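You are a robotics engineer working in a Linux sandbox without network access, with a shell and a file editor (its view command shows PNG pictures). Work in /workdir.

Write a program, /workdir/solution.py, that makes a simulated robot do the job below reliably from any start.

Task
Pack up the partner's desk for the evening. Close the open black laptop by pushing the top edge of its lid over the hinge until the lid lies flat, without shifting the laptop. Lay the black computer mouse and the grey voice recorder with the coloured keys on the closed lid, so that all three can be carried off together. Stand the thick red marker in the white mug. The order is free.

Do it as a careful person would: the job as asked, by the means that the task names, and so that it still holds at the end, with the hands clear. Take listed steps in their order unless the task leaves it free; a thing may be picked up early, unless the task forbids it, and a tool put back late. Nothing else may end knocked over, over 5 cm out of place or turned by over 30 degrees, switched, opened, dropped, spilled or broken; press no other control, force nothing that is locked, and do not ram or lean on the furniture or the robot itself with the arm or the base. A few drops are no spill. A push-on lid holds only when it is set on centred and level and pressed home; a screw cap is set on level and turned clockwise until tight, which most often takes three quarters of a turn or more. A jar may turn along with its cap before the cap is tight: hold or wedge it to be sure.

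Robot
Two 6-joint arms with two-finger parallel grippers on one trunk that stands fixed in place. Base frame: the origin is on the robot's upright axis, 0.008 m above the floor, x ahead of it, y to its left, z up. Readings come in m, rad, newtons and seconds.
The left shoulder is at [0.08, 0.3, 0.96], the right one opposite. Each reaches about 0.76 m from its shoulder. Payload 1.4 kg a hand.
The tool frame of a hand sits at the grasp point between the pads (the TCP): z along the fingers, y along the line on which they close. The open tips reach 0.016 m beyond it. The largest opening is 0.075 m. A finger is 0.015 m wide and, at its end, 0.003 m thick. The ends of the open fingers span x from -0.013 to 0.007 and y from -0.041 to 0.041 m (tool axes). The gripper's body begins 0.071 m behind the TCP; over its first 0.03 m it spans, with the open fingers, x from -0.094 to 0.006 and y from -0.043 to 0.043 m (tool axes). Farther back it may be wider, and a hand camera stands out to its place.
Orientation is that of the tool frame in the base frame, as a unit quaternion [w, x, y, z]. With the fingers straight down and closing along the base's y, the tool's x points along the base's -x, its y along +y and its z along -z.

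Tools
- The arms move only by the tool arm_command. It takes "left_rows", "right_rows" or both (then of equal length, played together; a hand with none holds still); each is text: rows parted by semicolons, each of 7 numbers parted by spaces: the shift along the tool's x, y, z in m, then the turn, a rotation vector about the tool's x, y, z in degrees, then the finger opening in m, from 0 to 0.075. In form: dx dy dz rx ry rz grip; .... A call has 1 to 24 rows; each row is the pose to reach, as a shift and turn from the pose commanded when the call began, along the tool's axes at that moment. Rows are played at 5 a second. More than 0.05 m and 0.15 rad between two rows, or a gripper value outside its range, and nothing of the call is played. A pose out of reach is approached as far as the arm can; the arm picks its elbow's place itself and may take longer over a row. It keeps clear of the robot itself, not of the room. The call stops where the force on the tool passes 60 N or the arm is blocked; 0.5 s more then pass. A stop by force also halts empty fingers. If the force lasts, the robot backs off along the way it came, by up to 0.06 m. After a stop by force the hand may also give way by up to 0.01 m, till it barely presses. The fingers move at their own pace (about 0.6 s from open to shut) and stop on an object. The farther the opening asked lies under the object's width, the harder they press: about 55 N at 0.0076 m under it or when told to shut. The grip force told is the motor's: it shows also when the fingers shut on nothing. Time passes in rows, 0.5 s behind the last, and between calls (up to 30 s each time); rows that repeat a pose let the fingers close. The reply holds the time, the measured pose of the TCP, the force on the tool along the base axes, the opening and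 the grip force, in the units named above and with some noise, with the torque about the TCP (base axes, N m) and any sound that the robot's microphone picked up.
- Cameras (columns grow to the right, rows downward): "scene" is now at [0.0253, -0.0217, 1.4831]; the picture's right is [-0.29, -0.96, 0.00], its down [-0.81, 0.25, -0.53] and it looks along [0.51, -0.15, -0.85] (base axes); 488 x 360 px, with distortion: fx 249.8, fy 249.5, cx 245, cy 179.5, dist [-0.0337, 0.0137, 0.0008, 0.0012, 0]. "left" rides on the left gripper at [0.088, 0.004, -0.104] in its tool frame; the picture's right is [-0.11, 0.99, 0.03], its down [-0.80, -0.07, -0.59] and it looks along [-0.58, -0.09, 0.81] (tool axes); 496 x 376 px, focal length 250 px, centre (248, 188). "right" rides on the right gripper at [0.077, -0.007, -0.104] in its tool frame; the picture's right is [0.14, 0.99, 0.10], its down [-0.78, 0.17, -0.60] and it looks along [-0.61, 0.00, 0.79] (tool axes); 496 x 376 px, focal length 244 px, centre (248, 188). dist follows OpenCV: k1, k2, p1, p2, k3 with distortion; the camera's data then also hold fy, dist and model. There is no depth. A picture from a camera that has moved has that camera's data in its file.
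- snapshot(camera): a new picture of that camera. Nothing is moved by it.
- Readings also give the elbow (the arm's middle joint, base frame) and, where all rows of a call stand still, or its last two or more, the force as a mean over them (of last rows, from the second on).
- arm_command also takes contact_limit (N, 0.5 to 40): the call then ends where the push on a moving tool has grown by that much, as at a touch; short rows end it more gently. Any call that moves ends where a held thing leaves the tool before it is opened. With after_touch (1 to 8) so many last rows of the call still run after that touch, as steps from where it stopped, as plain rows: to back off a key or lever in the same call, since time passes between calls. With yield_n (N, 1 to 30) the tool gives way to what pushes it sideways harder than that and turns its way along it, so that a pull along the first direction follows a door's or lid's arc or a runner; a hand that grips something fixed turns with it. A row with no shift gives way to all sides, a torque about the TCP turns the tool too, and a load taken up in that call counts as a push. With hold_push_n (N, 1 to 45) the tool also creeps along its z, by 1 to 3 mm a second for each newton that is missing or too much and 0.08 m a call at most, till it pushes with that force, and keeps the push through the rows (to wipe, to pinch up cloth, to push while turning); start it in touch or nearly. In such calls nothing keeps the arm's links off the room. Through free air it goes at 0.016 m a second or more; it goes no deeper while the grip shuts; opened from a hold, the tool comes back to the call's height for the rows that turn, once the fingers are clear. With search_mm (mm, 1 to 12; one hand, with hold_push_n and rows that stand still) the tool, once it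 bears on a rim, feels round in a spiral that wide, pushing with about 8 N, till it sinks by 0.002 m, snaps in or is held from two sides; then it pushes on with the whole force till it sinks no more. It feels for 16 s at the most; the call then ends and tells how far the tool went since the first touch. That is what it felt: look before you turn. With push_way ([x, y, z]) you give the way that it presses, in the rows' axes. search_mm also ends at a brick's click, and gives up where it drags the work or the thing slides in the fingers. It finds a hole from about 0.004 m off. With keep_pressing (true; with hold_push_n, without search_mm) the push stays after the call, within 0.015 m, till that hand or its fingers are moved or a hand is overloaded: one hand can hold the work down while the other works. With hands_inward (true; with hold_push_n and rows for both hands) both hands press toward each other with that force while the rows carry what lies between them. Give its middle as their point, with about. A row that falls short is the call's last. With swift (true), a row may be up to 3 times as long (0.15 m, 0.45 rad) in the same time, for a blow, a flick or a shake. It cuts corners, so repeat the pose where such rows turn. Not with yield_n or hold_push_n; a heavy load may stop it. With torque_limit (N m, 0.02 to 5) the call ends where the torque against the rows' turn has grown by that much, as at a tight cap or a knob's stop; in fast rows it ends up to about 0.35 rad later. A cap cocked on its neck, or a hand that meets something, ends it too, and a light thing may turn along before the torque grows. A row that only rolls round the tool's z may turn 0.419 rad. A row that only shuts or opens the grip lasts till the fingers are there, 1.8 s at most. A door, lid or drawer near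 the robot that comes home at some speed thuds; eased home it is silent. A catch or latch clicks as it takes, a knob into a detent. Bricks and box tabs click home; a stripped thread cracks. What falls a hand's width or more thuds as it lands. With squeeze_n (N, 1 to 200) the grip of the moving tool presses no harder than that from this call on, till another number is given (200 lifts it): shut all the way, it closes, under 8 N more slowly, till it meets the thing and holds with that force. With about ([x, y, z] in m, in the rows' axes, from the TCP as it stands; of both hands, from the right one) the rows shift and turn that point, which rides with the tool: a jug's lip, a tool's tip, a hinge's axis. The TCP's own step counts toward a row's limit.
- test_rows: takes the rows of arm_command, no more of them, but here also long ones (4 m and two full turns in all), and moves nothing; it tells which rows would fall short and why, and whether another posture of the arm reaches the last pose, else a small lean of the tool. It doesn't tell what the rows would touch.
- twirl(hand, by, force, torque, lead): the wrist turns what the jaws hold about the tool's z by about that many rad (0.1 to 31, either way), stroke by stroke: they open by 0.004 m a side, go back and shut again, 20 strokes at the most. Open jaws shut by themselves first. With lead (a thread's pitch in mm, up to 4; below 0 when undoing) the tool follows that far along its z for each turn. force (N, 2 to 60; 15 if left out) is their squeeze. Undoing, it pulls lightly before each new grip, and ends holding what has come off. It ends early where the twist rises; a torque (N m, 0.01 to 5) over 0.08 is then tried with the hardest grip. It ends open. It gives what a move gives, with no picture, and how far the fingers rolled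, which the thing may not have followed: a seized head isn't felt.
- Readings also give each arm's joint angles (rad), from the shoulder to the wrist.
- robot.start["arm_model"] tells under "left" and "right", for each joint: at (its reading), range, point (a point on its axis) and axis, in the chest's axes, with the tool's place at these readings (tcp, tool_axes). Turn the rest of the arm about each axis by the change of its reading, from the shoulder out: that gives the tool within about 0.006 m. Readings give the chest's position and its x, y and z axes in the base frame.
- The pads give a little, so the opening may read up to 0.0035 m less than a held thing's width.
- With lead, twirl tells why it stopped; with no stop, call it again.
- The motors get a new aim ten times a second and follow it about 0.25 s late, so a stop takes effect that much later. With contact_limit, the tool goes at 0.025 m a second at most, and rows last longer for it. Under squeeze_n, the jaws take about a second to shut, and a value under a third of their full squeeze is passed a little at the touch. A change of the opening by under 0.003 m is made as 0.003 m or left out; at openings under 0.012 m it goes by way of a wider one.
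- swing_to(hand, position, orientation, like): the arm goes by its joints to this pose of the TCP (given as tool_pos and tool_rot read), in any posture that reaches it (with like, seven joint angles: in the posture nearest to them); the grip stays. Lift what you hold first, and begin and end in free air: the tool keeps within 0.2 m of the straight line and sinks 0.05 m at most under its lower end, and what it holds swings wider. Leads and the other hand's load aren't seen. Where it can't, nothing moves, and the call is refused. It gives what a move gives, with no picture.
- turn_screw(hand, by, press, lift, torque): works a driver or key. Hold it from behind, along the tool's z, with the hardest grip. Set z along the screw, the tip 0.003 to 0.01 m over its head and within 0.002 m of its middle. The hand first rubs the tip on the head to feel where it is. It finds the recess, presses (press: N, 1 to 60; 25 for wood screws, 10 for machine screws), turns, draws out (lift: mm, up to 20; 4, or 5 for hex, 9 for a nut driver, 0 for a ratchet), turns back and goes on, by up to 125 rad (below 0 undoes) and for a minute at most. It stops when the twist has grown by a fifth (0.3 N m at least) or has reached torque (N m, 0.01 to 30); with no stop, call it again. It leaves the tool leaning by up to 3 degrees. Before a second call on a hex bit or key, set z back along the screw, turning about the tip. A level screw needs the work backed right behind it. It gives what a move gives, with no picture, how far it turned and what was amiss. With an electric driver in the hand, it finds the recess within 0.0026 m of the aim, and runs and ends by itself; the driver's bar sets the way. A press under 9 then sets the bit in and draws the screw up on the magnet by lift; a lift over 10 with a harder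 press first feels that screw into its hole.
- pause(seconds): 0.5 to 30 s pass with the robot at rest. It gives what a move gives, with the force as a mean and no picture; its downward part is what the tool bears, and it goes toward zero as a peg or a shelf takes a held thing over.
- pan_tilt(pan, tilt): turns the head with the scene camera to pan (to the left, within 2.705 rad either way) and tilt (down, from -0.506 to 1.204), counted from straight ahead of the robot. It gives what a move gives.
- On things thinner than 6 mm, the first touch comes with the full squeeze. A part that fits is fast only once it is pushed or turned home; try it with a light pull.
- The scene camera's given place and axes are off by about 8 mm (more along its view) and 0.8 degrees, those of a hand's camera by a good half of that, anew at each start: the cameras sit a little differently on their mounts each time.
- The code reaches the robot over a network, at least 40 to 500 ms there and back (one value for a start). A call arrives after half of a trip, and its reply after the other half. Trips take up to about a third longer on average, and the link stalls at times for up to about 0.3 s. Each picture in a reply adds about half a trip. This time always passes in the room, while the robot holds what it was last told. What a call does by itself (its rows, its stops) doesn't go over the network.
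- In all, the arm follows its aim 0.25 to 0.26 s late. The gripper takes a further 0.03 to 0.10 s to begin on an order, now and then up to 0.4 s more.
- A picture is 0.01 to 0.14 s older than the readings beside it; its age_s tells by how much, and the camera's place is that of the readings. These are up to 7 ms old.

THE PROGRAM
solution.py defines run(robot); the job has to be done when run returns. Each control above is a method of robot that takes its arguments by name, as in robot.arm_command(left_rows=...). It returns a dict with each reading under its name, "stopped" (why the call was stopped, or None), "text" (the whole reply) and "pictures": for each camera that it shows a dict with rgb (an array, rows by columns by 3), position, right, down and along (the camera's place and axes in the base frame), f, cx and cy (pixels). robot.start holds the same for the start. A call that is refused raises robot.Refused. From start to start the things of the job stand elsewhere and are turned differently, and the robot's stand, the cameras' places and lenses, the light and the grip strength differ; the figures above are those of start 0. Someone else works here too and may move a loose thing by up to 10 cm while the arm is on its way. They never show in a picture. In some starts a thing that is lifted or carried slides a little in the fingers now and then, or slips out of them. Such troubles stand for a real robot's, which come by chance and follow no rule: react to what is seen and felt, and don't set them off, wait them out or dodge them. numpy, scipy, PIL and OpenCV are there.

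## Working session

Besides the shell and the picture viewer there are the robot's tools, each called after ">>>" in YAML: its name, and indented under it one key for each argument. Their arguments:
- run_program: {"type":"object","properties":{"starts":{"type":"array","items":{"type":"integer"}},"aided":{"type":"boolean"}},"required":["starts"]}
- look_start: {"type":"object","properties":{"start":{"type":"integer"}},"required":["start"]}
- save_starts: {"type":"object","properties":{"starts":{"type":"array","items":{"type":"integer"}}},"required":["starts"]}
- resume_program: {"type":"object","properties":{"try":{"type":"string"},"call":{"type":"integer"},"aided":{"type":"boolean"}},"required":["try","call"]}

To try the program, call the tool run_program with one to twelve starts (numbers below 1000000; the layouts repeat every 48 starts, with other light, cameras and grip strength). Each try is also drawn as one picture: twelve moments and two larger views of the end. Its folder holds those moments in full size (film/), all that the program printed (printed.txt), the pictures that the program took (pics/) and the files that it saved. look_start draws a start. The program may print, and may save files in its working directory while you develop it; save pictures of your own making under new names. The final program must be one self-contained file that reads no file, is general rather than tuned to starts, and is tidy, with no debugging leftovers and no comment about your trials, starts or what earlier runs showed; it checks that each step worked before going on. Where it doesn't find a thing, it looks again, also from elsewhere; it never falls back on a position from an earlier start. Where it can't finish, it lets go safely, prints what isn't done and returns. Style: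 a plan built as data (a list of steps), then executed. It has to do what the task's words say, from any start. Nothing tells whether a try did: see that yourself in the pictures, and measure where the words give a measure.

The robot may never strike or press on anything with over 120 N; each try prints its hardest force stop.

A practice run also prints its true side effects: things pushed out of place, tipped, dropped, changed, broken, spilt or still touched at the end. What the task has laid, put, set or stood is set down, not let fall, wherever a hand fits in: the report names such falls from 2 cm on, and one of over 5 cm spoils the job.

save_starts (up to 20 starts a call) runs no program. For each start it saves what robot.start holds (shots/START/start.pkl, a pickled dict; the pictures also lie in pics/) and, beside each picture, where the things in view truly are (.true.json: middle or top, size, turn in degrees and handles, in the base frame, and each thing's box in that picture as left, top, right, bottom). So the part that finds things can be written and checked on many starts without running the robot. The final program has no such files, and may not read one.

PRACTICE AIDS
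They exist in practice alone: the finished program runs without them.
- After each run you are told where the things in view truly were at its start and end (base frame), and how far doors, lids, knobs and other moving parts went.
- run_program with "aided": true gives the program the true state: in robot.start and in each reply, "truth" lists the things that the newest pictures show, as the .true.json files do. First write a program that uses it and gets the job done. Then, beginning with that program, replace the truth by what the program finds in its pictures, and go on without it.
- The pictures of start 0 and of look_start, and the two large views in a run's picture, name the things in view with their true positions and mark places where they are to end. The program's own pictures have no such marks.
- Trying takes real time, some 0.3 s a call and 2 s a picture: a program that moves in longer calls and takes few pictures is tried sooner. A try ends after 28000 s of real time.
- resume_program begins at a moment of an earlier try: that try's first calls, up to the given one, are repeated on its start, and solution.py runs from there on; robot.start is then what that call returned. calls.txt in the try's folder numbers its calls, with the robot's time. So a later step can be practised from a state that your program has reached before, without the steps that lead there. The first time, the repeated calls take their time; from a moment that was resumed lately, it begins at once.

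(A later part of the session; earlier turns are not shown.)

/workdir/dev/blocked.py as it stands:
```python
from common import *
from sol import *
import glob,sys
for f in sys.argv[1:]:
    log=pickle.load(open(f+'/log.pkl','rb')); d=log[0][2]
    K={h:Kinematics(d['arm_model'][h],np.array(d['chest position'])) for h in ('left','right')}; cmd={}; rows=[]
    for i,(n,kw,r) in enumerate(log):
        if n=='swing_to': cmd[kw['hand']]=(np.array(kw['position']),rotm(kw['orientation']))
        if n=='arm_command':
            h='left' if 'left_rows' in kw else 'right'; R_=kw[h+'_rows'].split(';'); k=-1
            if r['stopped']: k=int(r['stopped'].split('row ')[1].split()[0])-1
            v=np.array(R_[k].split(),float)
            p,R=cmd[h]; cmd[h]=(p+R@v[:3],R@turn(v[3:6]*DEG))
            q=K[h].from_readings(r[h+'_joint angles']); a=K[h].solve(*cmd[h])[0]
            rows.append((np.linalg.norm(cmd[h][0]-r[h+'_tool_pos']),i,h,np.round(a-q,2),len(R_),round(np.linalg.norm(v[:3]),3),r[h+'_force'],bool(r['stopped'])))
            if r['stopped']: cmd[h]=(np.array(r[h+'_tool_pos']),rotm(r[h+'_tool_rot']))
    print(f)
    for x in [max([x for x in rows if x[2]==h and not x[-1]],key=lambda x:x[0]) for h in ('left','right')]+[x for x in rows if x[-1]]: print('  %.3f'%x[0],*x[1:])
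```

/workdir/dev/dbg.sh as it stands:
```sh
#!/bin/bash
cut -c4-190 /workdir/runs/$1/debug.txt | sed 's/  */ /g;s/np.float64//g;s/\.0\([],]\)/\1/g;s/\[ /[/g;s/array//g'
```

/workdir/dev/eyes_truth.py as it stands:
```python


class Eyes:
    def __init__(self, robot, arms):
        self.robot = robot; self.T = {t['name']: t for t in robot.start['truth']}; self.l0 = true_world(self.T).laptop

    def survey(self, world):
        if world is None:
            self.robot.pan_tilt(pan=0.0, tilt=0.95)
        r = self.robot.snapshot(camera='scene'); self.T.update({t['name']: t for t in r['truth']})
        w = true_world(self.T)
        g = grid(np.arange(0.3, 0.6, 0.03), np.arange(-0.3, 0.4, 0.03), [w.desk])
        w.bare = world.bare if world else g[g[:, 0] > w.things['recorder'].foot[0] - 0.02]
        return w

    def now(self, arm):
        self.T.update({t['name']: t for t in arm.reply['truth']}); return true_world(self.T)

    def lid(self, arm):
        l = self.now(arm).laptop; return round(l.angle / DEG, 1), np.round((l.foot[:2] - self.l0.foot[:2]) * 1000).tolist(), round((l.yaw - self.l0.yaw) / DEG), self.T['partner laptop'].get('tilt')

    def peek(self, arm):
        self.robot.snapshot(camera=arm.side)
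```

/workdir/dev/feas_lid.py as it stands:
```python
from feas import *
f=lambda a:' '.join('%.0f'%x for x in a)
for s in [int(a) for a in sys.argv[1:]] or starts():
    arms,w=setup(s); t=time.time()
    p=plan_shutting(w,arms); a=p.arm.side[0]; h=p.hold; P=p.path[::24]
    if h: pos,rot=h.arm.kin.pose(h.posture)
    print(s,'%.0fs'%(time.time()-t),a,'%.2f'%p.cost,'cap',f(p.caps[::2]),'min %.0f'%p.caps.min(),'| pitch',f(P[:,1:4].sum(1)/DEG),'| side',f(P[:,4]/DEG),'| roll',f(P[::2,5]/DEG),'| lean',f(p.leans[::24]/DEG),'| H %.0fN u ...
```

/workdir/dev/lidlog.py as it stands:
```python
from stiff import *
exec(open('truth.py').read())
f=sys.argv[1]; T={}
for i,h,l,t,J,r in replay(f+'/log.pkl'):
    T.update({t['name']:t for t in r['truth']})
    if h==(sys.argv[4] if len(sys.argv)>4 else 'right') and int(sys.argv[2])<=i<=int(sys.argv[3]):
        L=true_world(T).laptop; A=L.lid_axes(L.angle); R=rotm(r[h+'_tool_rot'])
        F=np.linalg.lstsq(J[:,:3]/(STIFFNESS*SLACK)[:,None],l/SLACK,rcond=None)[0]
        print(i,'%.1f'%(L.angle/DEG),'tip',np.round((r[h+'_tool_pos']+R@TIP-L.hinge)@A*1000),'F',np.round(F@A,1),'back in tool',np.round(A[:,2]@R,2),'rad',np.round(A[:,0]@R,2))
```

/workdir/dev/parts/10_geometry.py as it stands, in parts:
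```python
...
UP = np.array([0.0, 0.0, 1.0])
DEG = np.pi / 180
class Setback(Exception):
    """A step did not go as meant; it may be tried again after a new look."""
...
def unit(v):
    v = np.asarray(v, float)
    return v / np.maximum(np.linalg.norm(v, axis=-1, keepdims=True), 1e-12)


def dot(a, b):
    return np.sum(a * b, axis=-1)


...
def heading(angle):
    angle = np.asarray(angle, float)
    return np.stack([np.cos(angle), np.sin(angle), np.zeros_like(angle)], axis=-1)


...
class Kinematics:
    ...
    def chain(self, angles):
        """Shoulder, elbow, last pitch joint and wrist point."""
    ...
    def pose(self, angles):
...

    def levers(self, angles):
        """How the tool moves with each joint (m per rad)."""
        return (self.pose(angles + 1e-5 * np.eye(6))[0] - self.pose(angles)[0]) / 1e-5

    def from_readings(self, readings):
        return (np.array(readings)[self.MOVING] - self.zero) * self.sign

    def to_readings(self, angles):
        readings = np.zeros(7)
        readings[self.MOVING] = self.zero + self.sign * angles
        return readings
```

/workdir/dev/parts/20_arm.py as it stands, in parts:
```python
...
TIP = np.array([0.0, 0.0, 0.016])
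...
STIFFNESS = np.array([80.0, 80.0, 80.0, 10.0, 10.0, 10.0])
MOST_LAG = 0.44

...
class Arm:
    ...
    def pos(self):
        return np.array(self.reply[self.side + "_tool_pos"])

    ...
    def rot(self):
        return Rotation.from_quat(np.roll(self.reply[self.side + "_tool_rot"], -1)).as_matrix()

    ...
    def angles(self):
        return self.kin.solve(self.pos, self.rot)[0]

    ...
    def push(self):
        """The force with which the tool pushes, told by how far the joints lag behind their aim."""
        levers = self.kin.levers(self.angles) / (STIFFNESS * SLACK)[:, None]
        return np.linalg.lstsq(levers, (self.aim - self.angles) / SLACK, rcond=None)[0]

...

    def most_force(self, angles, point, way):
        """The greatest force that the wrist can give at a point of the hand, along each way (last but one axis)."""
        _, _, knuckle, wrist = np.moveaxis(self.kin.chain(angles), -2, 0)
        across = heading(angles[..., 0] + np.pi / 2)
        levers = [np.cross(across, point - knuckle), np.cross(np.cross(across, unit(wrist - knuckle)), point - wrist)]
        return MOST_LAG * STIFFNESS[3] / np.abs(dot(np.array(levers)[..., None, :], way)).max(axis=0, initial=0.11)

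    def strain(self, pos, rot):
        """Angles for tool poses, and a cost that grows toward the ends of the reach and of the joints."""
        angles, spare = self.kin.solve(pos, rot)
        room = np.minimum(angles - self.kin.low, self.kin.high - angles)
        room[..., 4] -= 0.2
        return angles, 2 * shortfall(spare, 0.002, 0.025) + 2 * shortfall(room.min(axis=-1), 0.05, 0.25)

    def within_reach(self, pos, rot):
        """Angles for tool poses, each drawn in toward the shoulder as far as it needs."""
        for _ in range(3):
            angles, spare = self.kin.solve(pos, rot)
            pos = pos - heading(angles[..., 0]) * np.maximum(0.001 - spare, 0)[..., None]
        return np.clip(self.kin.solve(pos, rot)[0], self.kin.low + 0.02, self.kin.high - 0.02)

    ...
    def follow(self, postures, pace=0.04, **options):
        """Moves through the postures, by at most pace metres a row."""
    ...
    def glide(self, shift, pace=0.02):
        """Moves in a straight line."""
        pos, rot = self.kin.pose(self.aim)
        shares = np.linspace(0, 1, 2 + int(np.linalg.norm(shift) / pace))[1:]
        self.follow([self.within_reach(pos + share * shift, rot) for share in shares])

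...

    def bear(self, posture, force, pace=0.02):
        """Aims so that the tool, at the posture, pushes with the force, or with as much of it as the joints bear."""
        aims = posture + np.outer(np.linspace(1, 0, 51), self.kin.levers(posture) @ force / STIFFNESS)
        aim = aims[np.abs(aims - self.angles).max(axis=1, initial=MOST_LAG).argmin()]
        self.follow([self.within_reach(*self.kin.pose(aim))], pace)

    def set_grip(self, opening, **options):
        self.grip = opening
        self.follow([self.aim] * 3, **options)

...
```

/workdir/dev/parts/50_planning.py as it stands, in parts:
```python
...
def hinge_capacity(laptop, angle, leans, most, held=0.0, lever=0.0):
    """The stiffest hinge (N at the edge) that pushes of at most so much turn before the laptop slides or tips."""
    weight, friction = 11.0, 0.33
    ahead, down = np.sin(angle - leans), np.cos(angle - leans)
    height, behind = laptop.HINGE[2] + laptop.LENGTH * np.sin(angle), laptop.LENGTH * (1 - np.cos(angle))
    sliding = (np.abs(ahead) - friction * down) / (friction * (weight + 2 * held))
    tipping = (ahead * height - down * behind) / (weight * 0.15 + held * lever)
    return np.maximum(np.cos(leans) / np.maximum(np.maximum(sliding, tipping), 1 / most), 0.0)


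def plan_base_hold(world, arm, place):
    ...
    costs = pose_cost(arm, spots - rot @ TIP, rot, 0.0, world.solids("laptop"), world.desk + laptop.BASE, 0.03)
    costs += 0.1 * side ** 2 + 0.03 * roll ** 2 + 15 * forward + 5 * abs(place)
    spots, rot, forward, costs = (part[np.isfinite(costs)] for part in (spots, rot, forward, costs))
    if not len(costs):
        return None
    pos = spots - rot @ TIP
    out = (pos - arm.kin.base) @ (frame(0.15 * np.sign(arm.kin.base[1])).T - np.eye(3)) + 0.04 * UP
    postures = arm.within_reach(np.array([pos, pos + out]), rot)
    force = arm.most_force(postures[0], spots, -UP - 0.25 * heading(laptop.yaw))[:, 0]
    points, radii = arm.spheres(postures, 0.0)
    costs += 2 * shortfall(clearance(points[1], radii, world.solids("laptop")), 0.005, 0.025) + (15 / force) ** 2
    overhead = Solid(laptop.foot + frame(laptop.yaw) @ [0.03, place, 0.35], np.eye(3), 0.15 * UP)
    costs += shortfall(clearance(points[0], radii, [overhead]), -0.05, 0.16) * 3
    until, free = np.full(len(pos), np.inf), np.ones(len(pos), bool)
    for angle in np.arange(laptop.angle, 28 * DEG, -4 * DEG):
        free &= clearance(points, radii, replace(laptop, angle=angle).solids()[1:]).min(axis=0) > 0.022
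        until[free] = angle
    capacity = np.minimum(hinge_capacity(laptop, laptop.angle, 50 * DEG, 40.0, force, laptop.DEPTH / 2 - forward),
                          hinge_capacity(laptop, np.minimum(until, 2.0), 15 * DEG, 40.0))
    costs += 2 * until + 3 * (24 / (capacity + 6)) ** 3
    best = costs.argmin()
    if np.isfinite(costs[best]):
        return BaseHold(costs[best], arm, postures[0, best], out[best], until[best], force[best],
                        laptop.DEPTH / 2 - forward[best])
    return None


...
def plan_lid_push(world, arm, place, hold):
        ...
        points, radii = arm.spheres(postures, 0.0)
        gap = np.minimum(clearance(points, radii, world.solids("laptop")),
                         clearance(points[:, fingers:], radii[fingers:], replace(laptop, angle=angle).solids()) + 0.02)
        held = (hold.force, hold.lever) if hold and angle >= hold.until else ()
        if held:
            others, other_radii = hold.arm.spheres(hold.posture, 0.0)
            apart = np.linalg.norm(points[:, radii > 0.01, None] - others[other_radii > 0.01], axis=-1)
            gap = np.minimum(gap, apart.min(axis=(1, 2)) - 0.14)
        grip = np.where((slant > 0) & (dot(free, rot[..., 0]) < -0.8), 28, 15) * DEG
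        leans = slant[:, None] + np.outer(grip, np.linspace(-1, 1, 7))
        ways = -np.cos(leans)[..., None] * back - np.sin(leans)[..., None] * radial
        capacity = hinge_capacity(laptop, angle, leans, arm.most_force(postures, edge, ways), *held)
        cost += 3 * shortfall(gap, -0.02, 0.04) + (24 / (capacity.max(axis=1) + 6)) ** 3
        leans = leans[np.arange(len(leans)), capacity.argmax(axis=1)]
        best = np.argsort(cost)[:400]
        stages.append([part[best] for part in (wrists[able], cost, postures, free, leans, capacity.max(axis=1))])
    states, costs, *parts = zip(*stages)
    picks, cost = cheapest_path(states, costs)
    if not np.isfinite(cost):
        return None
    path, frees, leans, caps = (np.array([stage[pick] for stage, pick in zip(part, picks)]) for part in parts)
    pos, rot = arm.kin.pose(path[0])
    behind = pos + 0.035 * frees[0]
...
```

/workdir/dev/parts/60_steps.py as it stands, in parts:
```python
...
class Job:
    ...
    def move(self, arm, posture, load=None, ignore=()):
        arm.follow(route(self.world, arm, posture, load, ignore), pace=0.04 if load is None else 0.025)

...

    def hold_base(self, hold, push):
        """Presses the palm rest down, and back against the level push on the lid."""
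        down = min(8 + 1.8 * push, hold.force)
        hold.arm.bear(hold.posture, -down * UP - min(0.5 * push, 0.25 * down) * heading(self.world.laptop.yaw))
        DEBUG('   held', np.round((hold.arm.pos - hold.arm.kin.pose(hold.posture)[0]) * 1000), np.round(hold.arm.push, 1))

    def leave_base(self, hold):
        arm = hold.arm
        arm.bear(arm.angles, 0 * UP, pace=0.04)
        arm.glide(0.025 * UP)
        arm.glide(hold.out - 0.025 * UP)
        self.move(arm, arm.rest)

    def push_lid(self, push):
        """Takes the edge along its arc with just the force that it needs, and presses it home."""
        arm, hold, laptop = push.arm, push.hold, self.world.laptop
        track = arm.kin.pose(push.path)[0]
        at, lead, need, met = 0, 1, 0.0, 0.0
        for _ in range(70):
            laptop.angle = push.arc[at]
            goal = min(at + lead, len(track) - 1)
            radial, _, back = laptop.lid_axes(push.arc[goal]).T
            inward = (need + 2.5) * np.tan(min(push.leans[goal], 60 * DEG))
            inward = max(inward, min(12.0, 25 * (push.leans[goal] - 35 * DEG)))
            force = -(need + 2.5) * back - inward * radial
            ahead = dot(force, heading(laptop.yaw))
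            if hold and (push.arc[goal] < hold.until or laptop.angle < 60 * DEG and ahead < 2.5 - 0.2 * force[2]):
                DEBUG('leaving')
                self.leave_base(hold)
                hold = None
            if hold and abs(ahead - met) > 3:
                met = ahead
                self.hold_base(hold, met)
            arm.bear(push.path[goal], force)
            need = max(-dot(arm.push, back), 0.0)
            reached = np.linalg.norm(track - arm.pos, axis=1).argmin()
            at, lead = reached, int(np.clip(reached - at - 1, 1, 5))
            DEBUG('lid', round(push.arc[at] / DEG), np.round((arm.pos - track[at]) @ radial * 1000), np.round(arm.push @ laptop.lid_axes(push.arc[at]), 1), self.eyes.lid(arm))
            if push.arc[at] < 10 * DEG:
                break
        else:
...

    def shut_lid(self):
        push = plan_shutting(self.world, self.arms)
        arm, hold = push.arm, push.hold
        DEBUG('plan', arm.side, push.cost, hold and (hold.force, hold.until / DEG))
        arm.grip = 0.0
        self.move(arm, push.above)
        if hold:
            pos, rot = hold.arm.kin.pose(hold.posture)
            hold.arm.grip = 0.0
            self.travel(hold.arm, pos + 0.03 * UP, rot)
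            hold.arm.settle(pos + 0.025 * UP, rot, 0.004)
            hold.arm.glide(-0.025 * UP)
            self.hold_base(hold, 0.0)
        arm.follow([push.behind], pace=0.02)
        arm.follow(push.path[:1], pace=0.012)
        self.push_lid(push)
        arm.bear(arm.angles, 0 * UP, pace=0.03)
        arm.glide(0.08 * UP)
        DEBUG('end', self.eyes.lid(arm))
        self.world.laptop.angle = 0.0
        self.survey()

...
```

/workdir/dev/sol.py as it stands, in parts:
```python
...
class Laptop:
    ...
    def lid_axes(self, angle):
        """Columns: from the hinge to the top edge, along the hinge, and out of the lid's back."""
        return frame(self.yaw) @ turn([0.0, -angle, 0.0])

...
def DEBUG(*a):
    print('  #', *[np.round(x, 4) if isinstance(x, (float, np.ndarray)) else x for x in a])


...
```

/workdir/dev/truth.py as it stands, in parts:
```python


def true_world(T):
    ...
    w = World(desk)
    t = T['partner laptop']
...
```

View /workdir/runs/009_start4/film.png

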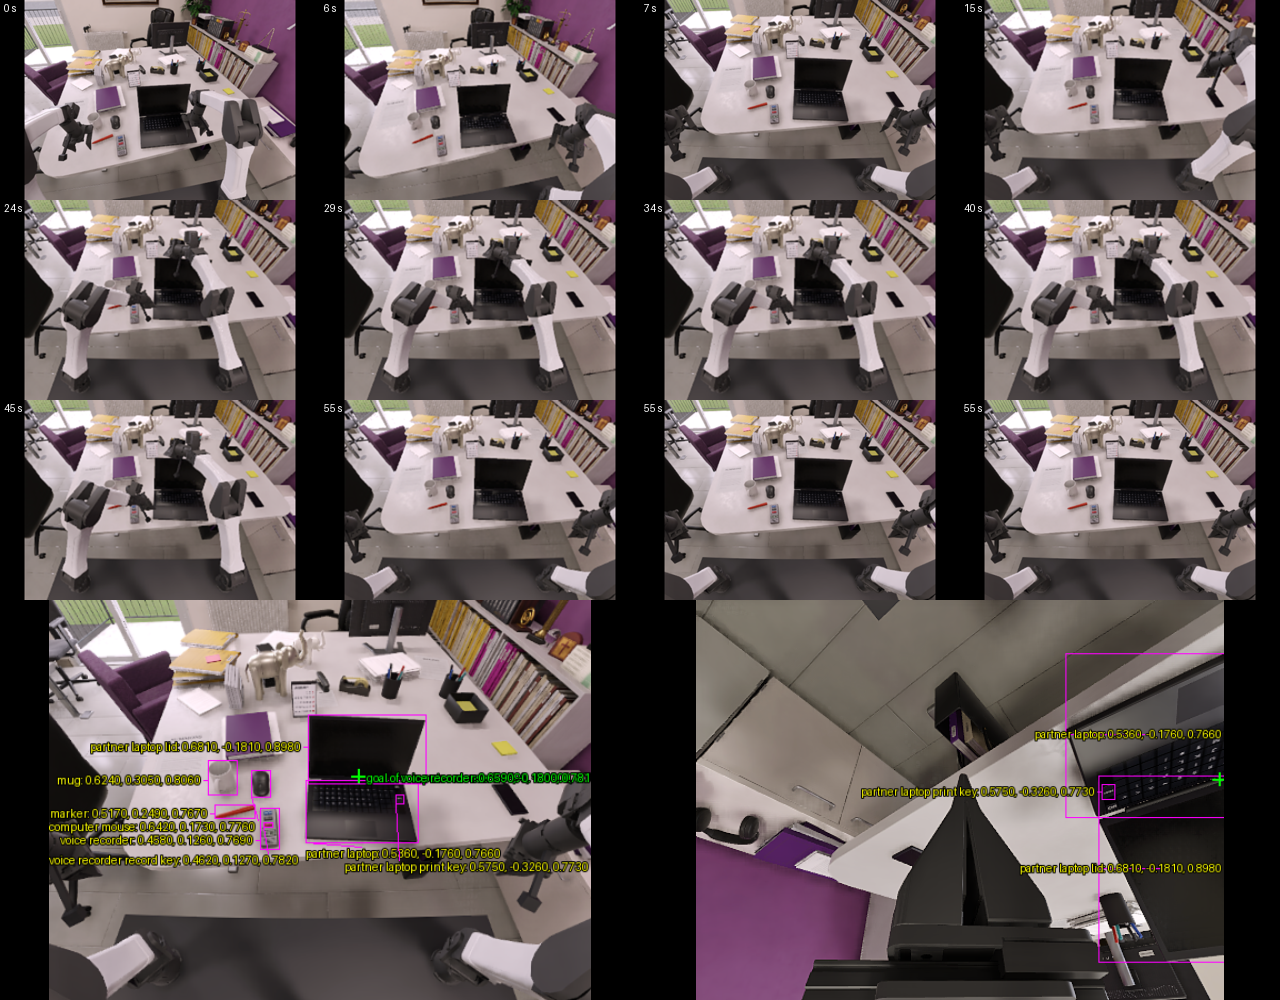

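```bash
cd /workdir/dev; python3 - <<'E'
p='parts/10_geometry.py'; s=open(p).read()
a=s.index('    def levers(self'); b=s.index('    def from_readings')
s=s[:a]+'''    def levers(self, angles):
        """How the tool moves with each joint (m per rad)."""
        chain, (pos, rot) = self.chain(angles), self.pose(angles)
        across = heading(angles[..., 0] + np.pi / 2)
        side_axis = np.cross(across, unit(chain[..., 3, :] - chain[..., 2, :]))
        axes = np.stack([UP + 0 * across, across, across, across, side_axis, rot[..., 2]], axis=-2)
        points = chain[..., [0, 0, 1, 2, 3, 3], :]
        points[..., 0, :] = self.base
        return np.cross(axes, pos[..., None, :] - points)

'''+s[b:]
open(p,'w').write(s)
p='parts/20_arm.py'; s=open(p).read()
a=s.index('    def most_force(self'); b=s.index('    def strain(self')
s=s[:a]+'''    def most_force(self, angles, ways):
        """The greatest force that the joints can give along each way (last but one axis)."""
        return 1 / np.abs(ways @ np.swapaxes(self.kin.levers(angles), -1, -2) / STIFFNESS / MOST_LAG).max(axis=-1)

'''+s[b:]
a=s.index('    def bear(self'); b=s.index('    def set_grip')
s=s[:a]+'''    def bear(self, posture, force, extra=0 * UP, pace=0.02):
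        """Aims so that the tool pushes at the posture; what the joints cannot give is taken off the extra first."""
        forces = np.vstack([np.linspace(force + extra, force, 20), np.linspace(force, 0 * UP, 50)])
        aims = posture + forces @ self.kin.levers(posture).T / STIFFNESS
        aim = aims[np.abs((aims - self.angles) / MOST_LAG).max(axis=1, initial=1.0).argmin()]
        self.follow([self.within_reach(*self.kin.pose(aim))], pace)

    def relax(self):
        self.follow([self.within_reach(self.pos, self.rot)])

'''+s[b:]
s=s.replace("MOST_LAG = 0.44","# How far each joint may lag behind its aim before the arm counts as blocked (rad).\nMOST_LAG = np.array([0.165, 0.165, 0.165, 0.48, 0.48, 0.48])")
open(p,'w').write(s)

p='parts/50_planning.py'; s=open(p).read()
s=s.replace("    return np.maximum(np.cos(leans) / np.maximum(np.maximum(sliding, tipping), 1 / most), 0.0)",
"    return np.maximum(np.cos(leans), 0) / (np.maximum(sliding, 0) ** 4 + np.maximum(tipping, 0) ** 4 + most ** -4.0) ** 0.25")
s=s.replace("force = arm.most_force(postures[0], spots, -UP - 0.25 * heading(laptop.yaw))[:, 0]","force = arm.most_force(postures[0], -UP - 0.2 * heading([laptop.yaw]))[:, 0]")
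s=s.replace("arm.most_force(postures, edge, ways)","arm.most_force(postures, ways)").replace("< -0.8), 28, 15)","< -0.8), 35, 15)")
s=s.replace("capacity = hinge_capacity(laptop, angle, leans,","capacity = hinge_capacity(laptop, angle + (0 if held else 7 * DEG), leans,")
s=s.replace("        leans = leans[np.arange(len(leans)), capacity.argmax(axis=1)]\n","        leans = np.maximum(leans[np.arange(len(leans)), capacity.argmax(axis=1)], min(angle, 15 * DEG))\n")
s=s.replace("np.minimum(until, 2.0), 15 * DEG, 40.0)","np.minimum(until, 2.0), 12 * DEG, 40.0)")
open(p,'w').write(s)

p='parts/60_steps.py'; s=open(p).read()
a=s.index('    def hold_base(self'); b=s.index('    def shut_lid(self')
s=s[:a]+'''    def hold_base(self, hold, push):
        """Presses the palm rest down, and back against the level push on the lid."""
        down = min(8 + 1.8 * push, hold.force)
        hold.arm.bear(hold.posture, -down * UP - min(0.4 * push, 0.35 * down) * heading(self.world.laptop.yaw))
        DEBUG('   held', np.round((hold.arm.pos - hold.arm.kin.pose(hold.posture)[0]) * 1000), np.round(hold.arm.push, 1))

    def leave_base(self, hold):
        arm = hold.arm
        arm.relax()
        arm.glide(0.03 * UP)
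        arm.glide(hold.out - 0.02 * UP)
        self.move(arm, arm.rest)

    def push_lid(self, push):
        """Takes the edge along its arc with just the force that it needs, and presses it home."""
        arm, hold, laptop = push.arm, push.hold, self.world.laptop
        track, rots = arm.kin.pose(push.path)
        free = unit(arm.kin.pose(push.behind)[0] - track[0])
        arm.bear(push.path[0], -2.5 * free, pace=0.012)
        miss = np.clip(dot(arm.pos - track[0], free), -0.02, 0.035) * free[2]
        track += np.outer(np.clip(np.linspace(1, -0.5, len(track)), 0, 1), miss * UP)
        DEBUG('miss', miss)
        at, lead, need, met = 0, 0, 0.0, 0.0
        for _ in range(60):
            laptop.angle = push.arc[at]
            goal = min(at + lead, len(track) - 1)
            radial, _, back = laptop.lid_axes(push.arc[goal]).T
            lean = min(push.leans[goal], 60 * DEG)
            inward = max((need + 2.5) * np.tan(lean), 25 * (lean - 35 * DEG))
            force = -(need + 2.5) * back - inward * radial
            ahead = dot(force, heading(laptop.yaw))
            if hold and (laptop.angle < hold.until or laptop.angle < 60 * DEG and ahead < 2.5 - 0.2 * force[2]):
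                DEBUG('leaving')
                arm.relax()
                self.leave_base(hold)
                hold = None
            if hold and abs(ahead - met) > 3:
                met = ahead
                self.hold_base(hold, met)
            spare = -0.4 * inward * radial * (lean > 30 * DEG)
            arm.bear(arm.within_reach(track[goal], rots[goal]), force - spare, spare)
            need = max(-dot(arm.push, back), 0.0)
            reached = np.linalg.norm(track - arm.pos, axis=1).argmin()
            at, lead = reached, int(np.clip(reached - at - 1, 1, 1 if hold and push.arc[reached] < hold.until + 0.12 else 4))
            DEBUG('lid', round(push.arc[at] / DEG), np.round((arm.pos - track[at]) @ radial * 1000), np.round(arm.push @ laptop.lid_axes(push.arc[at]), 1), self.eyes.lid(arm))
            if push.arc[at] < 8 * DEG:
                break
        else:
            raise Setback("the lid does not give way")
        for _ in range(15):
            height = arm.pos[2]
            arm.bear(arm.within_reach(arm.pos - 0.003 * UP, arm.rot), -(1.05 * need + 3) * UP, pace=0.003)
            DEBUG('home', height - arm.pos[2], (arm.pos + arm.rot @ TIP)[2] - self.world.desk, self.eyes.lid(arm))
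            if height - arm.pos[2] < 0.0015:
                break

'''+s[b:]
s=s.replace("        arm.follow(push.path[:1], pace=0.012)\n","").replace("arm.bear(arm.angles, 0 * UP, pace=0.03)","arm.relax()")
open(p,'w').write(s)
E
python3 build.py dev truth.py eyes_truth.py only_lid.py; python3 feas_lid.py 0 2 3 4 8 16 33
```

```text
0 5s r 0.30 cap 20 23 29 35 39 43 36 37 36 min 20 | pitch 72 78 84 75 66 66 | side -12 -1 -0 -1 -2 -2 | roll -25 -27 -26 | lean 46 43 29 15 15 12 | H 28N until 29 [0.07 0.15] 43
2 1s r 2.17 cap 15 19 18 6 9 19 21 21 min 6 | pitch 69 69 50 40 33 33 | side -23 -23 -11 -11 -11 -11 | roll 23 23 23 | lean 51 32 15 15 15 6 | H 18N until 65 [0.07 0.15] 30
3 4s r 0.50 cap 16 20 23 33 35 37 35 38 45 min 16 | pitch 32 57 72 77 78 78 | side 45 45 34 16 -1 -1 | roll -1 -2 -2 | lean 50 40 31 15 15 15 | H 26N until 33 [ 0.07 -0.15] 48
4 5s r 0.68 cap 14 20 21 24 31 32 29 32 min 14 | pitch 15 26 47 64 64 64 | side -23 -35 -35 -46 -46 -46 | roll 23 22 21 | lean 53 28 25 15 15 15 | H 29N until 29 [ 0.07 -0.15] 42
8 3s l 1.17 cap 7 19 24 25 24 24 26 27 30 min 7 | pitch 3 13 6 19 19 45 | side 12 44 47 47 47 36 | roll -23 0 1 | lean 72 34 23 15 22 14 | H 28N until 41 [ 0.07 -0.15] 43
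16 6s r 0.64 cap 14 19 20 23 31 32 29 31 36 min 14 | pitch 15 35 50 71 79 79 | side -35 -35 -35 -35 -35 -35 | roll 23 22 21 | lean 56 32 26 15 15 15 | H 29N until 29 [ 0.07 -0.15] 42
33 2s r 0.79 cap 15 19 20 24 28 14 22 23 22 min 14 | pitch 66 72 49 45 45 45 | side -11 -11 -11 -11 -11 -11 | roll 23 23 23 | lean 49 36 15 15 15 12 | H 19N until 41 [0.05 0.15] 33
```

>>> run_program:
  starts: [4,16,8,7,9]
  aided: true

```text
start 4: the program ran to its end; ended at 127 s after 86 calls; force stops 0; side effects: none; picture: runs/010_start4/film.png
truly, at the start (base frame, m): partner laptop lid middle [0.682, -0.181, 0.898], turned to 101.5 degrees (shut 0.0, open 105.0); computer mouse middle [0.642, 0.173, 0.776], turned 101.0 degrees; partner laptop middle [0.536, -0.175, 0.766], turned -92.0 degrees; voice recorder middle [0.458, 0.126, 0.769], turned 97.0 degrees; marker middle [0.517, 0.249, 0.767], turned -71.0 degrees; mug middle [0.624, 0.305, 0.806], turned 178.0 degrees; partner laptop print key middle [0.574, -0.326, 0.772], slid to -0.0 (shut 0.0, open 0.002); voice recorder record key middle [0.462, 0.127, 0.782], slid to -0.0 (shut 0.0, open 0.002); voice recorder stop key middle [0.483, 0.13, 0.782], slid to -0.0 (shut 0.0, open 0.002); voice recorder play key middle [0.505, 0.132, 0.782], slid to -0.0 (shut 0.0, open 0.002); partner laptop power key middle [0.628, -0.328, 0.772], slid to -0.0 (shut 0.0, open 0.002)
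truly, at the end (base frame, m): partner laptop lid middle [0.535, -0.175, 0.78], turned to -0.0 degrees (shut 0.0, open 105.0); computer mouse middle [0.642, 0.173, 0.776], turned 101.0 degrees; partner laptop middle [0.536, -0.176, 0.766], turned -92.0 degrees; voice recorder middle [0.458, 0.126, 0.769], turned 97.0 degrees; marker middle [0.517, 0.249, 0.767], turned -71.0 degrees; mug middle [0.624, 0.305, 0.806], turned 178.0 degrees; voice recorder record key middle [0.462, 0.127, 0.782], slid to -0.0 (shut 0.0, open 0.002)
truly, parts that move: partner laptop lid turns from 0 (shut) to 105 (open) degrees: 101.5 at the start, -0 to 101.5 on the way, -0 at the end; partner laptop print key slides from 0 (shut) to 2 (open) mm: -0 at the start, -0 to -0 on the way, -0 at the end; voice recorder record key slides from 0 (shut) to 2 (open) mm: -0 at the start, -0 to -0 on the way, -0 at the end; voice recorder stop key slides from 0 (shut) to 2 (open) mm: -0 at the start, -0 to -0 on the way, -0 at the end; voice recorder play key slides from 0 (shut) to 2 (open) mm: -0 at the start, -0 to -0 on the way, -0 at the end; partner laptop power key slides from 0 (shut) to 2 (open) mm: -0 at the start, -0 to -0 on the way, -0 at the end

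start 16: the program ran to its end; ended at 55 s after 28 calls; force stops 0; side effects: none; picture: runs/010_start16/film.png
truly, at the start (base frame, m): partner laptop lid middle [0.669, -0.204, 0.881], turned to 105.0 degrees (shut 0.0, open 105.0); computer mouse middle [0.607, 0.12, 0.762], turned 174.0 degrees; partner laptop middle [0.517, -0.194, 0.751], turned -94.0 degrees; voice recorder middle [0.425, 0.215, 0.755], turned -172.0 degrees; marker middle [0.396, 0.359, 0.753], turned -28.0 degrees; mug middle [0.546, 0.306, 0.791], turned 110.0 degrees; voice recorder play key middle [0.418, 0.262, 0.767], slid to -0.0 (shut 0.0, open 0.002); voice recorder stop key middle [0.421, 0.24, 0.767], slid to -0.0 (shut 0.0, open 0.002); voice recorder record key middle [0.424, 0.219, 0.767], slid to -0.0 (shut 0.0, open 0.002); partner laptop print key middle [0.55, -0.346, 0.758], slid to -0.0 (shut 0.0, open 0.002); partner laptop power key middle [0.603, -0.35, 0.758], slid to -0.0 (shut 0.0, open 0.002); court diary middle [0.825, 0.208, 0.784], turned -72.0 degrees; summons sheet middle [0.761, 0.52, 0.744], its own corners [[0.599, 0.602, 0.744], [0.63, 0.394, 0.744], [0.924, 0.439, 0.744], [0.892, 0.646, 0.744]], 100% lying open
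truly, at the end (base frame, m): partner laptop lid middle [0.669, -0.205, 0.881], turned to 104.9 degrees (shut 0.0, open 105.0); computer mouse middle [0.607, 0.12, 0.762], turned 174.0 degrees; partner laptop middle [0.517, -0.195, 0.751], turned -94.0 degrees; voice recorder middle [0.425, 0.215, 0.755], turned -172.0 degrees; marker middle [0.396, 0.359, 0.753], turned -28.0 degrees; mug middle [0.546, 0.306, 0.791], turned 110.0 degrees; voice recorder play key middle [0.418, 0.262, 0.767], slid to -0.0 (shut 0.0, open 0.002); voice recorder stop key middle [0.421, 0.24, 0.767], slid to -0.0 (shut 0.0, open 0.002); voice recorder record key middle [0.424, 0.219, 0.767], slid to -0.0 (shut 0.0, open 0.002); partner laptop print key middle [0.55, -0.346, 0.758], slid to -0.0 (shut 0.0, open 0.002)
truly, parts that move: partner laptop lid turns from 0 (shut) to 105 (open) degrees: 105 at the start, 104.9 to 105 on the way, 104.9 at the end; voice recorder play key slides from 0 (shut) to 2 (open) mm: -0 at the start, -0 to -0 on the way, -0 at the end; voice recorder stop key slides from 0 (shut) to 2 (open) mm: -0 at the start, -0 to -0 on the way, -0 at the end; voice recorder record key slides from 0 (shut) to 2 (open) mm: -0 at the start, -0 to -0 on the way, -0 at the end; partner laptop print key slides from 0 (shut) to 2 (open) mm: -0 at the start, -0 to -0 on the way, -0 at the end; partner laptop power key slides from 0 (shut) to 2 (open) mm: -0 at the start, -0 to -0 on the way, -0 at the end
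the left arm was stopped: stopped in row 2 (left hand): the arm was blocked (hand on something outside); the commanded pose is now the measured one

start 8: the program ran to its end; ended at 94 s after 54 calls; force stops 0; side effects: none; picture: runs/010_start8/film.png
truly, at the start (base frame, m): partner laptop lid middle [0.741, -0.101, 0.897], turned to 105.0 degrees (shut 0.0, open 105.0); computer mouse middle [0.625, 0.131, 0.78], turned 71.0 degrees; partner laptop middle [0.589, -0.122, 0.767], turned -82.0 degrees; voice recorder middle [0.452, 0.141, 0.77], turned -100.0 degrees; marker middle [0.422, 0.315, 0.768], turned -117.0 degrees; mug middle [0.593, 0.291, 0.807], turned 78.0 degrees; voice recorder play key middle [0.405, 0.15, 0.783], slid to -0.0 (shut 0.0, open 0.002); voice recorder stop key middle [0.426, 0.146, 0.783], slid to -0.0 (shut 0.0, open 0.002); voice recorder record key middle [0.448, 0.142, 0.783], slid to -0.0 (shut 0.0, open 0.002); partner laptop print key middle [0.654, -0.264, 0.774], slid to -0.0 (shut 0.0, open 0.002); partner laptop power key middle [0.706, -0.256, 0.774], slid to -0.0 (shut 0.0, open 0.002); summons sheet middle [0.765, 0.515, 0.76], its own corners [[0.599, 0.591, 0.76], [0.638, 0.384, 0.76], [0.93, 0.44, 0.76], [0.891, 0.646, 0.76]], 100% lying open
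truly, at the end (base frame, m): partner laptop lid middle [0.689, -0.108, 0.9], turned to 80.0 degrees (shut 0.0, open 105.0); computer mouse middle [0.625, 0.131, 0.78], turned 71.0 degrees; partner laptop middle [0.589, -0.122, 0.767], turned -82.0 degrees; voice recorder middle [0.452, 0.141, 0.77], turned -100.0 degrees; marker middle [0.422, 0.315, 0.768], turned -117.0 degrees; mug middle [0.593, 0.291, 0.807], turned 78.0 degrees; voice recorder play key middle [0.405, 0.15, 0.783], slid to -0.0 (shut 0.0, open 0.002); voice recorder stop key middle [0.426, 0.146, 0.783], slid to -0.0 (shut 0.0, open 0.002); voice recorder record key middle [0.448, 0.142, 0.783], slid to -0.0 (shut 0.0, open 0.002)
truly, parts that move: partner laptop lid turns from 0 (shut) to 105 (open) degrees: 105 at the start, 80 to 105.1 on the way, 80 at the end; voice recorder play key slides from 0 (shut) to 2 (open) mm: -0 at the start, -0 to -0 on the way, -0 at the end; voice recorder stop key slides from 0 (shut) to 2 (open) mm: -0 at the start, -0 to -0 on the way, -0 at the end; voice recorder record key slides from 0 (shut) to 2 (open) mm: -0 at the start, -0 to -0 on the way, -0 at the end; partner laptop print key slides from 0 (shut) to 2 (open) mm: -0 at the start, -0 to -0 on the way, -0 at the end; partner laptop power key slides from 0 (shut) to 2 (open) mm: -0 at the start, -0 to -0 on the way, -0 at the end

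start 7: the program ran to its end; ended at 114 s after 92 calls; force stops 0; side effects: none; picture: runs/010_start7/film.png
truly, at the start (base frame, m): partner laptop lid middle [0.476, -0.271, 0.885], turned to 105.0 degrees (shut 0.0, open 105.0); computer mouse middle [0.591, 0.054, 0.767], turned -90.0 degrees; partner laptop middle [0.49, -0.119, 0.755], turned 175.0 degrees; voice recorder middle [0.408, 0.135, 0.758], turned 91.0 degrees; marker middle [0.416, 0.276, 0.756], turned 173.0 degrees; mug middle [0.549, 0.222, 0.795], turned 63.0 degrees; voice recorder record key middle [0.412, 0.135, 0.771], slid to -0.0 (shut 0.0, open 0.002); voice recorder stop key middle [0.434, 0.135, 0.771], slid to -0.0 (shut 0.0, open 0.002); voice recorder play key middle [0.456, 0.135, 0.771], slid to -0.0 (shut 0.0, open 0.002); partner laptop power key middle [0.332, -0.202, 0.762], slid to -0.0 (shut 0.0, open 0.002); partner laptop print key middle [0.337, -0.149, 0.762], slid to -0.0 (shut 0.0, open 0.002); summons sheet middle [0.777, 0.434, 0.748], its own corners [[0.626, 0.535, 0.748], [0.632, 0.325, 0.748], [0.928, 0.333, 0.748], [0.923, 0.543, 0.747]], 100% lying open
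truly, at the end (base frame, m): partner laptop lid middle [0.483, -0.145, 0.87], turned to 57.1 degrees (shut 0.0, open 105.0); computer mouse middle [0.591, 0.054, 0.767], turned -91.0 degrees; partner laptop middle [0.49, -0.09, 0.755], turned 172.0 degrees; voice recorder middle [0.408, 0.135, 0.758], turned 91.0 degrees; marker middle [0.416, 0.276, 0.756], turned 173.0 degrees; mug middle [0.549, 0.222, 0.795], turned 63.0 degrees; partner laptop print key middle [0.337, -0.112, 0.762], slid to -0.0 (shut 0.0, open 0.002); voice recorder record key middle [0.412, 0.135, 0.771], slid to -0.0 (shut 0.0, open 0.002); voice recorder stop key middle [0.434, 0.135, 0.771], slid to -0.0 (shut 0.0, open 0.002); voice recorder play key middle [0.456, 0.135, 0.771], slid to -0.0 (shut 0.0, open 0.002)
truly, parts that move: partner laptop lid turns from 0 (shut) to 105 (open) degrees: 105 at the start, 57.1 to 105 on the way, 57.1 at the end; voice recorder record key slides from 0 (shut) to 2 (open) mm: -0 at the start, -0 to -0 on the way, -0 at the end; voice recorder stop key slides from 0 (shut) to 2 (open) mm: -0 at the start, -0 to -0 on the way, -0 at the end; voice recorder play key slides from 0 (shut) to 2 (open) mm: -0 at the start, -0 to -0 on the way, -0 at the end; partner laptop power key slides from 0 (shut) to 2 (open) mm: -0 at the start, -0 to -0 on the way, -0 at the end; partner laptop print key slides from 0 (shut) to 2 (open) mm: -0 at the start, -0 to -0 on the way, -0 at the end
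the lid does not give way

start 9: the program ran to its end; ended at 131 s after 89 calls; force stops 0; side effects: none; picture: runs/010_start9/film.png
truly, at the start (base frame, m): partner laptop lid middle [0.582, -0.206, 0.881], turned to 105.0 degrees (shut 0.0, open 105.0); computer mouse middle [0.643, 0.152, 0.762], turned 75.0 degrees; partner laptop middle [0.585, -0.054, 0.751], turned 179.0 degrees; voice recorder middle [0.477, 0.182, 0.755], turned 10.0 degrees; marker middle [0.443, 0.379, 0.753], turned 77.0 degrees; mug middle [0.526, 0.36, 0.791], turned -150.0 degrees; voice recorder record key middle [0.478, 0.178, 0.768], slid to -0.0 (shut 0.0, open 0.002); partner laptop power key middle [0.434, -0.148, 0.758], slid to -0.0 (shut 0.0, open 0.002); voice recorder stop key middle [0.482, 0.156, 0.768], slid to -0.0 (shut 0.0, open 0.002); voice recorder play key middle [0.485, 0.134, 0.768], slid to -0.0 (shut 0.0, open 0.002); partner laptop print key middle [0.435, -0.094, 0.758], slid to -0.0 (shut 0.0, open 0.002)
truly, at the end (base frame, m): partner laptop lid middle [0.565, -0.097, 0.869], turned to 59.2 degrees (shut 0.0, open 105.0); computer mouse middle [0.643, 0.152, 0.762], turned 75.0 degrees; partner laptop middle [0.571, -0.038, 0.751], turned 175.0 degrees; voice recorder middle [0.477, 0.182, 0.755], turned 10.0 degrees; marker middle [0.443, 0.379, 0.753], turned 77.0 degrees; mug middle [0.526, 0.36, 0.791], turned -150.0 degrees; voice recorder record key middle [0.478, 0.178, 0.768], slid to -0.0 (shut 0.0, open 0.002); voice recorder stop key middle [0.482, 0.156, 0.768], slid to -0.0 (shut 0.0, open 0.002)
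truly, parts that move: partner laptop lid turns from 0 (shut) to 105 (open) degrees: 105 at the start, 59.2 to 105 on the way, 59.2 at the end; voice recorder record key slides from 0 (shut) to 2 (open) mm: -0 at the start, -0 to -0 on the way, -0 at the end; partner laptop power key slides from 0 (shut) to 2 (open) mm: -0 at the start, -0 to -0 on the way, -0 at the end; voice recorder stop key slides from 0 (shut) to 2 (open) mm: -0 at the start, -0 to -0 on the way, -0 at the end; voice recorder play key slides from 0 (shut) to 2 (open) mm: -0 at the start, -0 to -0 on the way, -0 at the end; partner laptop print key slides from 0 (shut) to 2 (open) mm: -0 at the start, -0 to -0 on the way, -0 at the end
the lid does not give way
```

```bash
cd /workdir/dev; for s in 4 16 8 7 9; do echo == $s; ./dbg.sh 010_start$s | tail -n +4 | grep -v "arm was\|held" | awk 'NR<=1 || (NR%3==0 && NR<36) || /call|leav|end/' | cut -c1-120; done
```

```text
== 4
 miss 0.0333
 lid 102 10.0 [-8.2 2.2 -9.5] (101.5, [0, 0], 0, 0)
 lid 99 7.0 [-13.6 1.7 -21.1] (99.1, [0, 0], 0, 0)
 lid 90 11.0 [-1.8 1.3 -2.1] (90.1, [0, 0], 0, 0)
 lid 89 8.0 [-8.4 1.7 -11.7] (89.9, [0, 0], 0, 0)
 lid 85 4.0 [-12.1 1.2 -19. ] (86.7, [0, 0], 0, 0)
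 lid 78 5.0 [-9.9 1.9 -16.5] (79.7, [0, 0], 0, 0)
 lid 71 1.0 [-8.9 0.9 -17.5] (71.9, [0, 0], 0, 0)
 lid 61 2.0 [-8.3 1.6 -16.3] (62.9, [0, 0], 0, 0)
 lid 58 4.0 [-8.5 0.2 -16.3] (58.4, [0, -1], 0, 0)
 lid 46 13.0 [-7.5 -0.4 -16.3] (48.1, [0, -1], 0, 0)
 leaving
 end (-0, [0, -1], 0, 0)
== 16
 miss 0.0112
 lid 105 -4.0 [-9.7 0.7 -7.8] (105, [0, -1], 0, 0)
== 8
 miss 0.0192
 lid 103 -8.0 [-11. -1.6 -6.2] (104.7, [0, 0], 0, 0)
 lid 98 -6.0 [-12.8 1.8 -7.6] (98, [0, 0], 0, 0)
 lid 92 1.0 [-4.7 0.9 -3.7] (91.8, [0, 0], 0, 0)
 lid 82 1.0 [-4.9 1.8 -4.9] (80.7, [0, 0], 0, 0)
 lid 68 -8.0 [0.1 1.1 0.8] (80, [0, 0], 0, 0)
 leaving
 lid 32 -3.0 [-0.1 -0.2 -0.2] (80, [0, 0], 0, 0)
 lid 6 5.0 [-0.6 1.5 -2.2] (80, [0, 0], 0, 0)
 home 0.0003 0.0168 (80, [0, 0], 0, 0)
 end (80, [0, 0], 0, 0)
== 7
 miss -0.0013
 lid 105 -1.0 [-7.4 -0.2 -6.3] (104.9, [0, 0], 0, 0)
 call 19 ["left hand out of reach, approached as far as the arm can: row 1 (row 1: the arm would meet the robot's body; 
 call 21 ["left hand out of reach, approached as far as the arm can: row 1 (row 1: the arm would meet the robot's body; 
 lid 103 -4.0 [-18.8 0.2 -15.7] (103.8, [2, 7], 0, 0)
 lid 89 -5.0 [-14.3 0.8 -16.5] (92.9, [5, 17], 0, 0)
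 lid 84 -2.0 [-6. 1.1 -10.4] (87.4, [5, 17], 0, 0)
 call 34 ["left hand out of reach, approached as far as the arm can: row 2 (row 2: the arm would meet the robot's body; 
 lid 84 -2.0 [-10.7 1. -15.8] (87.3, [5, 17], 0, 0)
 lid 81 2.0 [-3.4 2.2 -13.3] (82.8, [5, 17], 0, 0)
 lid 73 -2.0 [-10.7 1.2 -17.3] (76.3, [5, 17], 0, 0)
 lid 58 1.0 [-3.6 2.2 -14.5] (61.1, [5, 17], 0, 0)
 lid 56 -2.0 [-1.2 2.8 -14.9] (58.6, [5, 17], 0, 0)
 lid 55 -4.0 [-1.1 2.9 -15.4] (58.3, [5, 17], 0, 0)
== 9
 miss -0.001
 lid 105 -3.0 [-6.5 0.1 -5.3] (105, [0, 0], 0, 0)
 lid 105 -3.0 [-15. -0.1 -11.8] (104.8, [0, 0], 0, 0)
 lid 101 -5.0 [-21.2 0. -15.9] (101.6, [0, 0], 0, 0)
 lid 92 2.0 [-3.1 0.8 -9.9] (90.3, [0, 0], 0, 0)
 lid 87 -4.0 [-13.7 0.1 -13.8] (87.3, [0, 0], 0, 0)
 lid 75 -4.0 [-7.7 1. -13.5] (74.9, [0, 0], 0, 0)
 lid 65 -5.0 [-3.8 1. -14.2] (65.6, [0, 0], 0, 0)
 lid 65 -6.0 [-3.6 1.6 -15.9] (64.6, [0, 0], 0, 0)
 lid 65 -6.0 [-4.3 1.8 -17.7] (64.3, [0, 0], 0, 0)
 lid 64 -7.0 [-4.5 2. -19.7] (63.4, [0, 0], 0, 0)
 lid 62 -10.0 [-3.7 2.4 -20.2] (61.7, [0, 0], 0, 0)
```

```bash
cd /workdir/dev; for s in 7 9; do ./dbg.sh 010_start$s | grep call | sed 's/out of reach.*the arm would//' | cut -c1-100 | awk 'NR<6'; done; ./dbg.sh 010_start9 | tail -n +5 | grep -v call | sed -n '9,22p;40,52p' ; ./dbg.sh 010_start16 | tail -n 7 | head -5;  python3 blocked.py ../runs/010_start{4,16,9}; python3 lidlog.py ../runs/010_start8 33 42 left
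```

```text
 call 19 ["left hand  meet the robot's body; short by 0.012 m and 0.035 rad)"]
 call 21 ["left hand  meet the robot's body; short by 0.014 m and 0.052 rad)"]
 call 34 ["left hand  meet the robot's body; short by 0.004 m and 0.017 rad)"]
 lid 105 -3.0 [-15. -0.1 -11.8] (104.8, [0, 0], 0, 0)
 lid 105 -3.0 [-17.7 -0.1 -13.6] (104.7, [0, 0], 0, 0)
 held [-9. 3. -13.] [-1.6 -5.7 -28.1]
 lid 104 -4.0 [-20.2 -0.2 -15.2] (104.2, [0, 0], 0, 0)
 lid 101 -5.0 [-21.2 0. -15.9] (101.6, [0, 0], 0, 0)
 lid 96 -4.0 [-17.5 0.1 -15.8] (96.5, [0, 0], 0, 0)
 lid 89 -5.0 [-14.3 0.3 -15.4] (90.5, [0, 0], 0, 0)
 held [-9. 3. -13.] [-1.7 -3.8 -28.1]
 lid 92 2.0 [-3.1 0.8 -9.9] (90.3, [0, 0], 0, 0)
 held [-9. 3. -14.] [-1.8 -2.2 -27.7]
 lid 90 -2.0 [-9.5 0.1 -12.2] (90.2, [0, 0], 0, 0)
 lid 89 -3.0 [-14. -0.1 -13.2] (89.9, [0, 0], 0, 0)
 lid 87 -4.0 [-13.7 0.1 -13.8] (87.3, [0, 0], 0, 0)
 lid 82 -5.0 [-12. 0.5 -13.4] (82.6, [0, 0], 0, 0)
 lid 62 -10.0 [-3.7 2.4 -20.2] (61.7, [0, 0], 0, 0)
 lid 62 -10.0 [-3.2 2.3 -20.1] (61, [0, 0], 0, 0)
 lid 62 -10.0 [-3.1 2.3 -19.9] (61, [0, 0], 0, 0)
 lid 62 -10.0 [-3.1 2.4 -19.7] (60.9, [0, 0], 0, 0)
 lid 61 -12.0 [-2.7 2.4 -19.6] (60.8, [0, 0], 0, 0)
 lid 61 -12.0 [-2.3 2.5 -19.3] (60.5, [0, 0], 0, 0)
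 lid 61 -12.0 [-2.2 2.6 -19.1] (60.4, [0, 1], 0, 0)
 lid 61 -12.0 [-2.1 2.5 -18.8] (60.3, [0, 1], 0, 0)
 lid 61 -12.0 [-2. 2.6 -18.5] (60.3, [0, 1], 0, 0)
 lid 61 -12.0 [-1.9 2.6 -18.2] (60.2, [0, 1], 0, 0)
 lid 61 -12.0 [-2. 2.7 -18.1] (60.2, [0, 1], 0, 0)
 lid 61 -12.0 [-1.8 2.6 -17.9] (60.1, [0, 1], 0, 0)
 lid 61 -12.0 [-1.8 2.7 -17.7] (60.1, [0, 1], 0, 0)
 miss 0.0112
 held [2. -0. 3.] [2.7 -1.2 -17.7]
 lid 105 -4.0 [-8.7 0.5 -4. ] (105, [0, -1], 0, 0)
 held [-1. 1. -1.] [3.9 -0.9 -23.9]
 lid 105 -4.0 [-9.7 0.7 -7.8] (105, [0, -1], 0, 0)
../runs/010_start4
  0.202 47 left [ 0.01  0.14  0.08  0.41  0.04 -0.08] 1 0.011 [-6.5, 2.0, 23.0] False
  0.187 23 right [ 0.06  0.09  0.06  0.47 -0.21  0.02] 2 0.026 [18.0, 0.7, 10.2] False
../runs/010_start16
  0.190 18 left [ 0.01  0.14  0.07  0.37 -0.11  0.07] 3 0.052 [-1.2, -0.7, 22.5] False
  0.098 17 right [ 0.02  0.06  0.05  0.19 -0.05  0.01] 5 0.091 [-1.5, -0.2, 6.0] False
  0.237 20 left [ 0.02  0.17  0.07  0.49 -0.16  0.09] 2 0.034 [-1.9, 1.7, 3.9] True
../runs/010_start9
  0.179 74 left [-0.02  0.15  0.08  0.34 -0.17  0.08] 1 0.005 [-0.2, 3.0, 26.5] False
  0.097 52 right [ 0.09  0.07  0.03 -0.11 -0.28  0.05] 1 0.004 [0.9, -15.2, 11.8] False
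33 80.0 tip [ 224. -136.  -25.] F [0.3 0.8 0.6] back in tool [-0.29  0.9   0.33] rad [-0.96 -0.25 -0.14]
34 80.0 tip [ 205. -132.  -49.] F [-0.   0.2 -0.2] back in tool [-0.34  0.9   0.29] rad [-0.94 -0.3  -0.17]
35 80.0 tip [ 219. -136.  -63.] F [-0.2  0.5  0.3] back in tool [0.01 0.96 0.28] rad [-0.98  0.06 -0.16]
36 80.0 tip [ 219. -135.  -63.] F [-0.1 -0.1 -0.2] back in tool [0.01 0.96 0.28] rad [-0.98  0.06 -0.16]
42 80.0 tip [ 199. -134.  -88.] F [-0.  -0.1 -0.5] back in tool [-0.04  0.97  0.23] rad [-0.98  0.02 -0.22]
```

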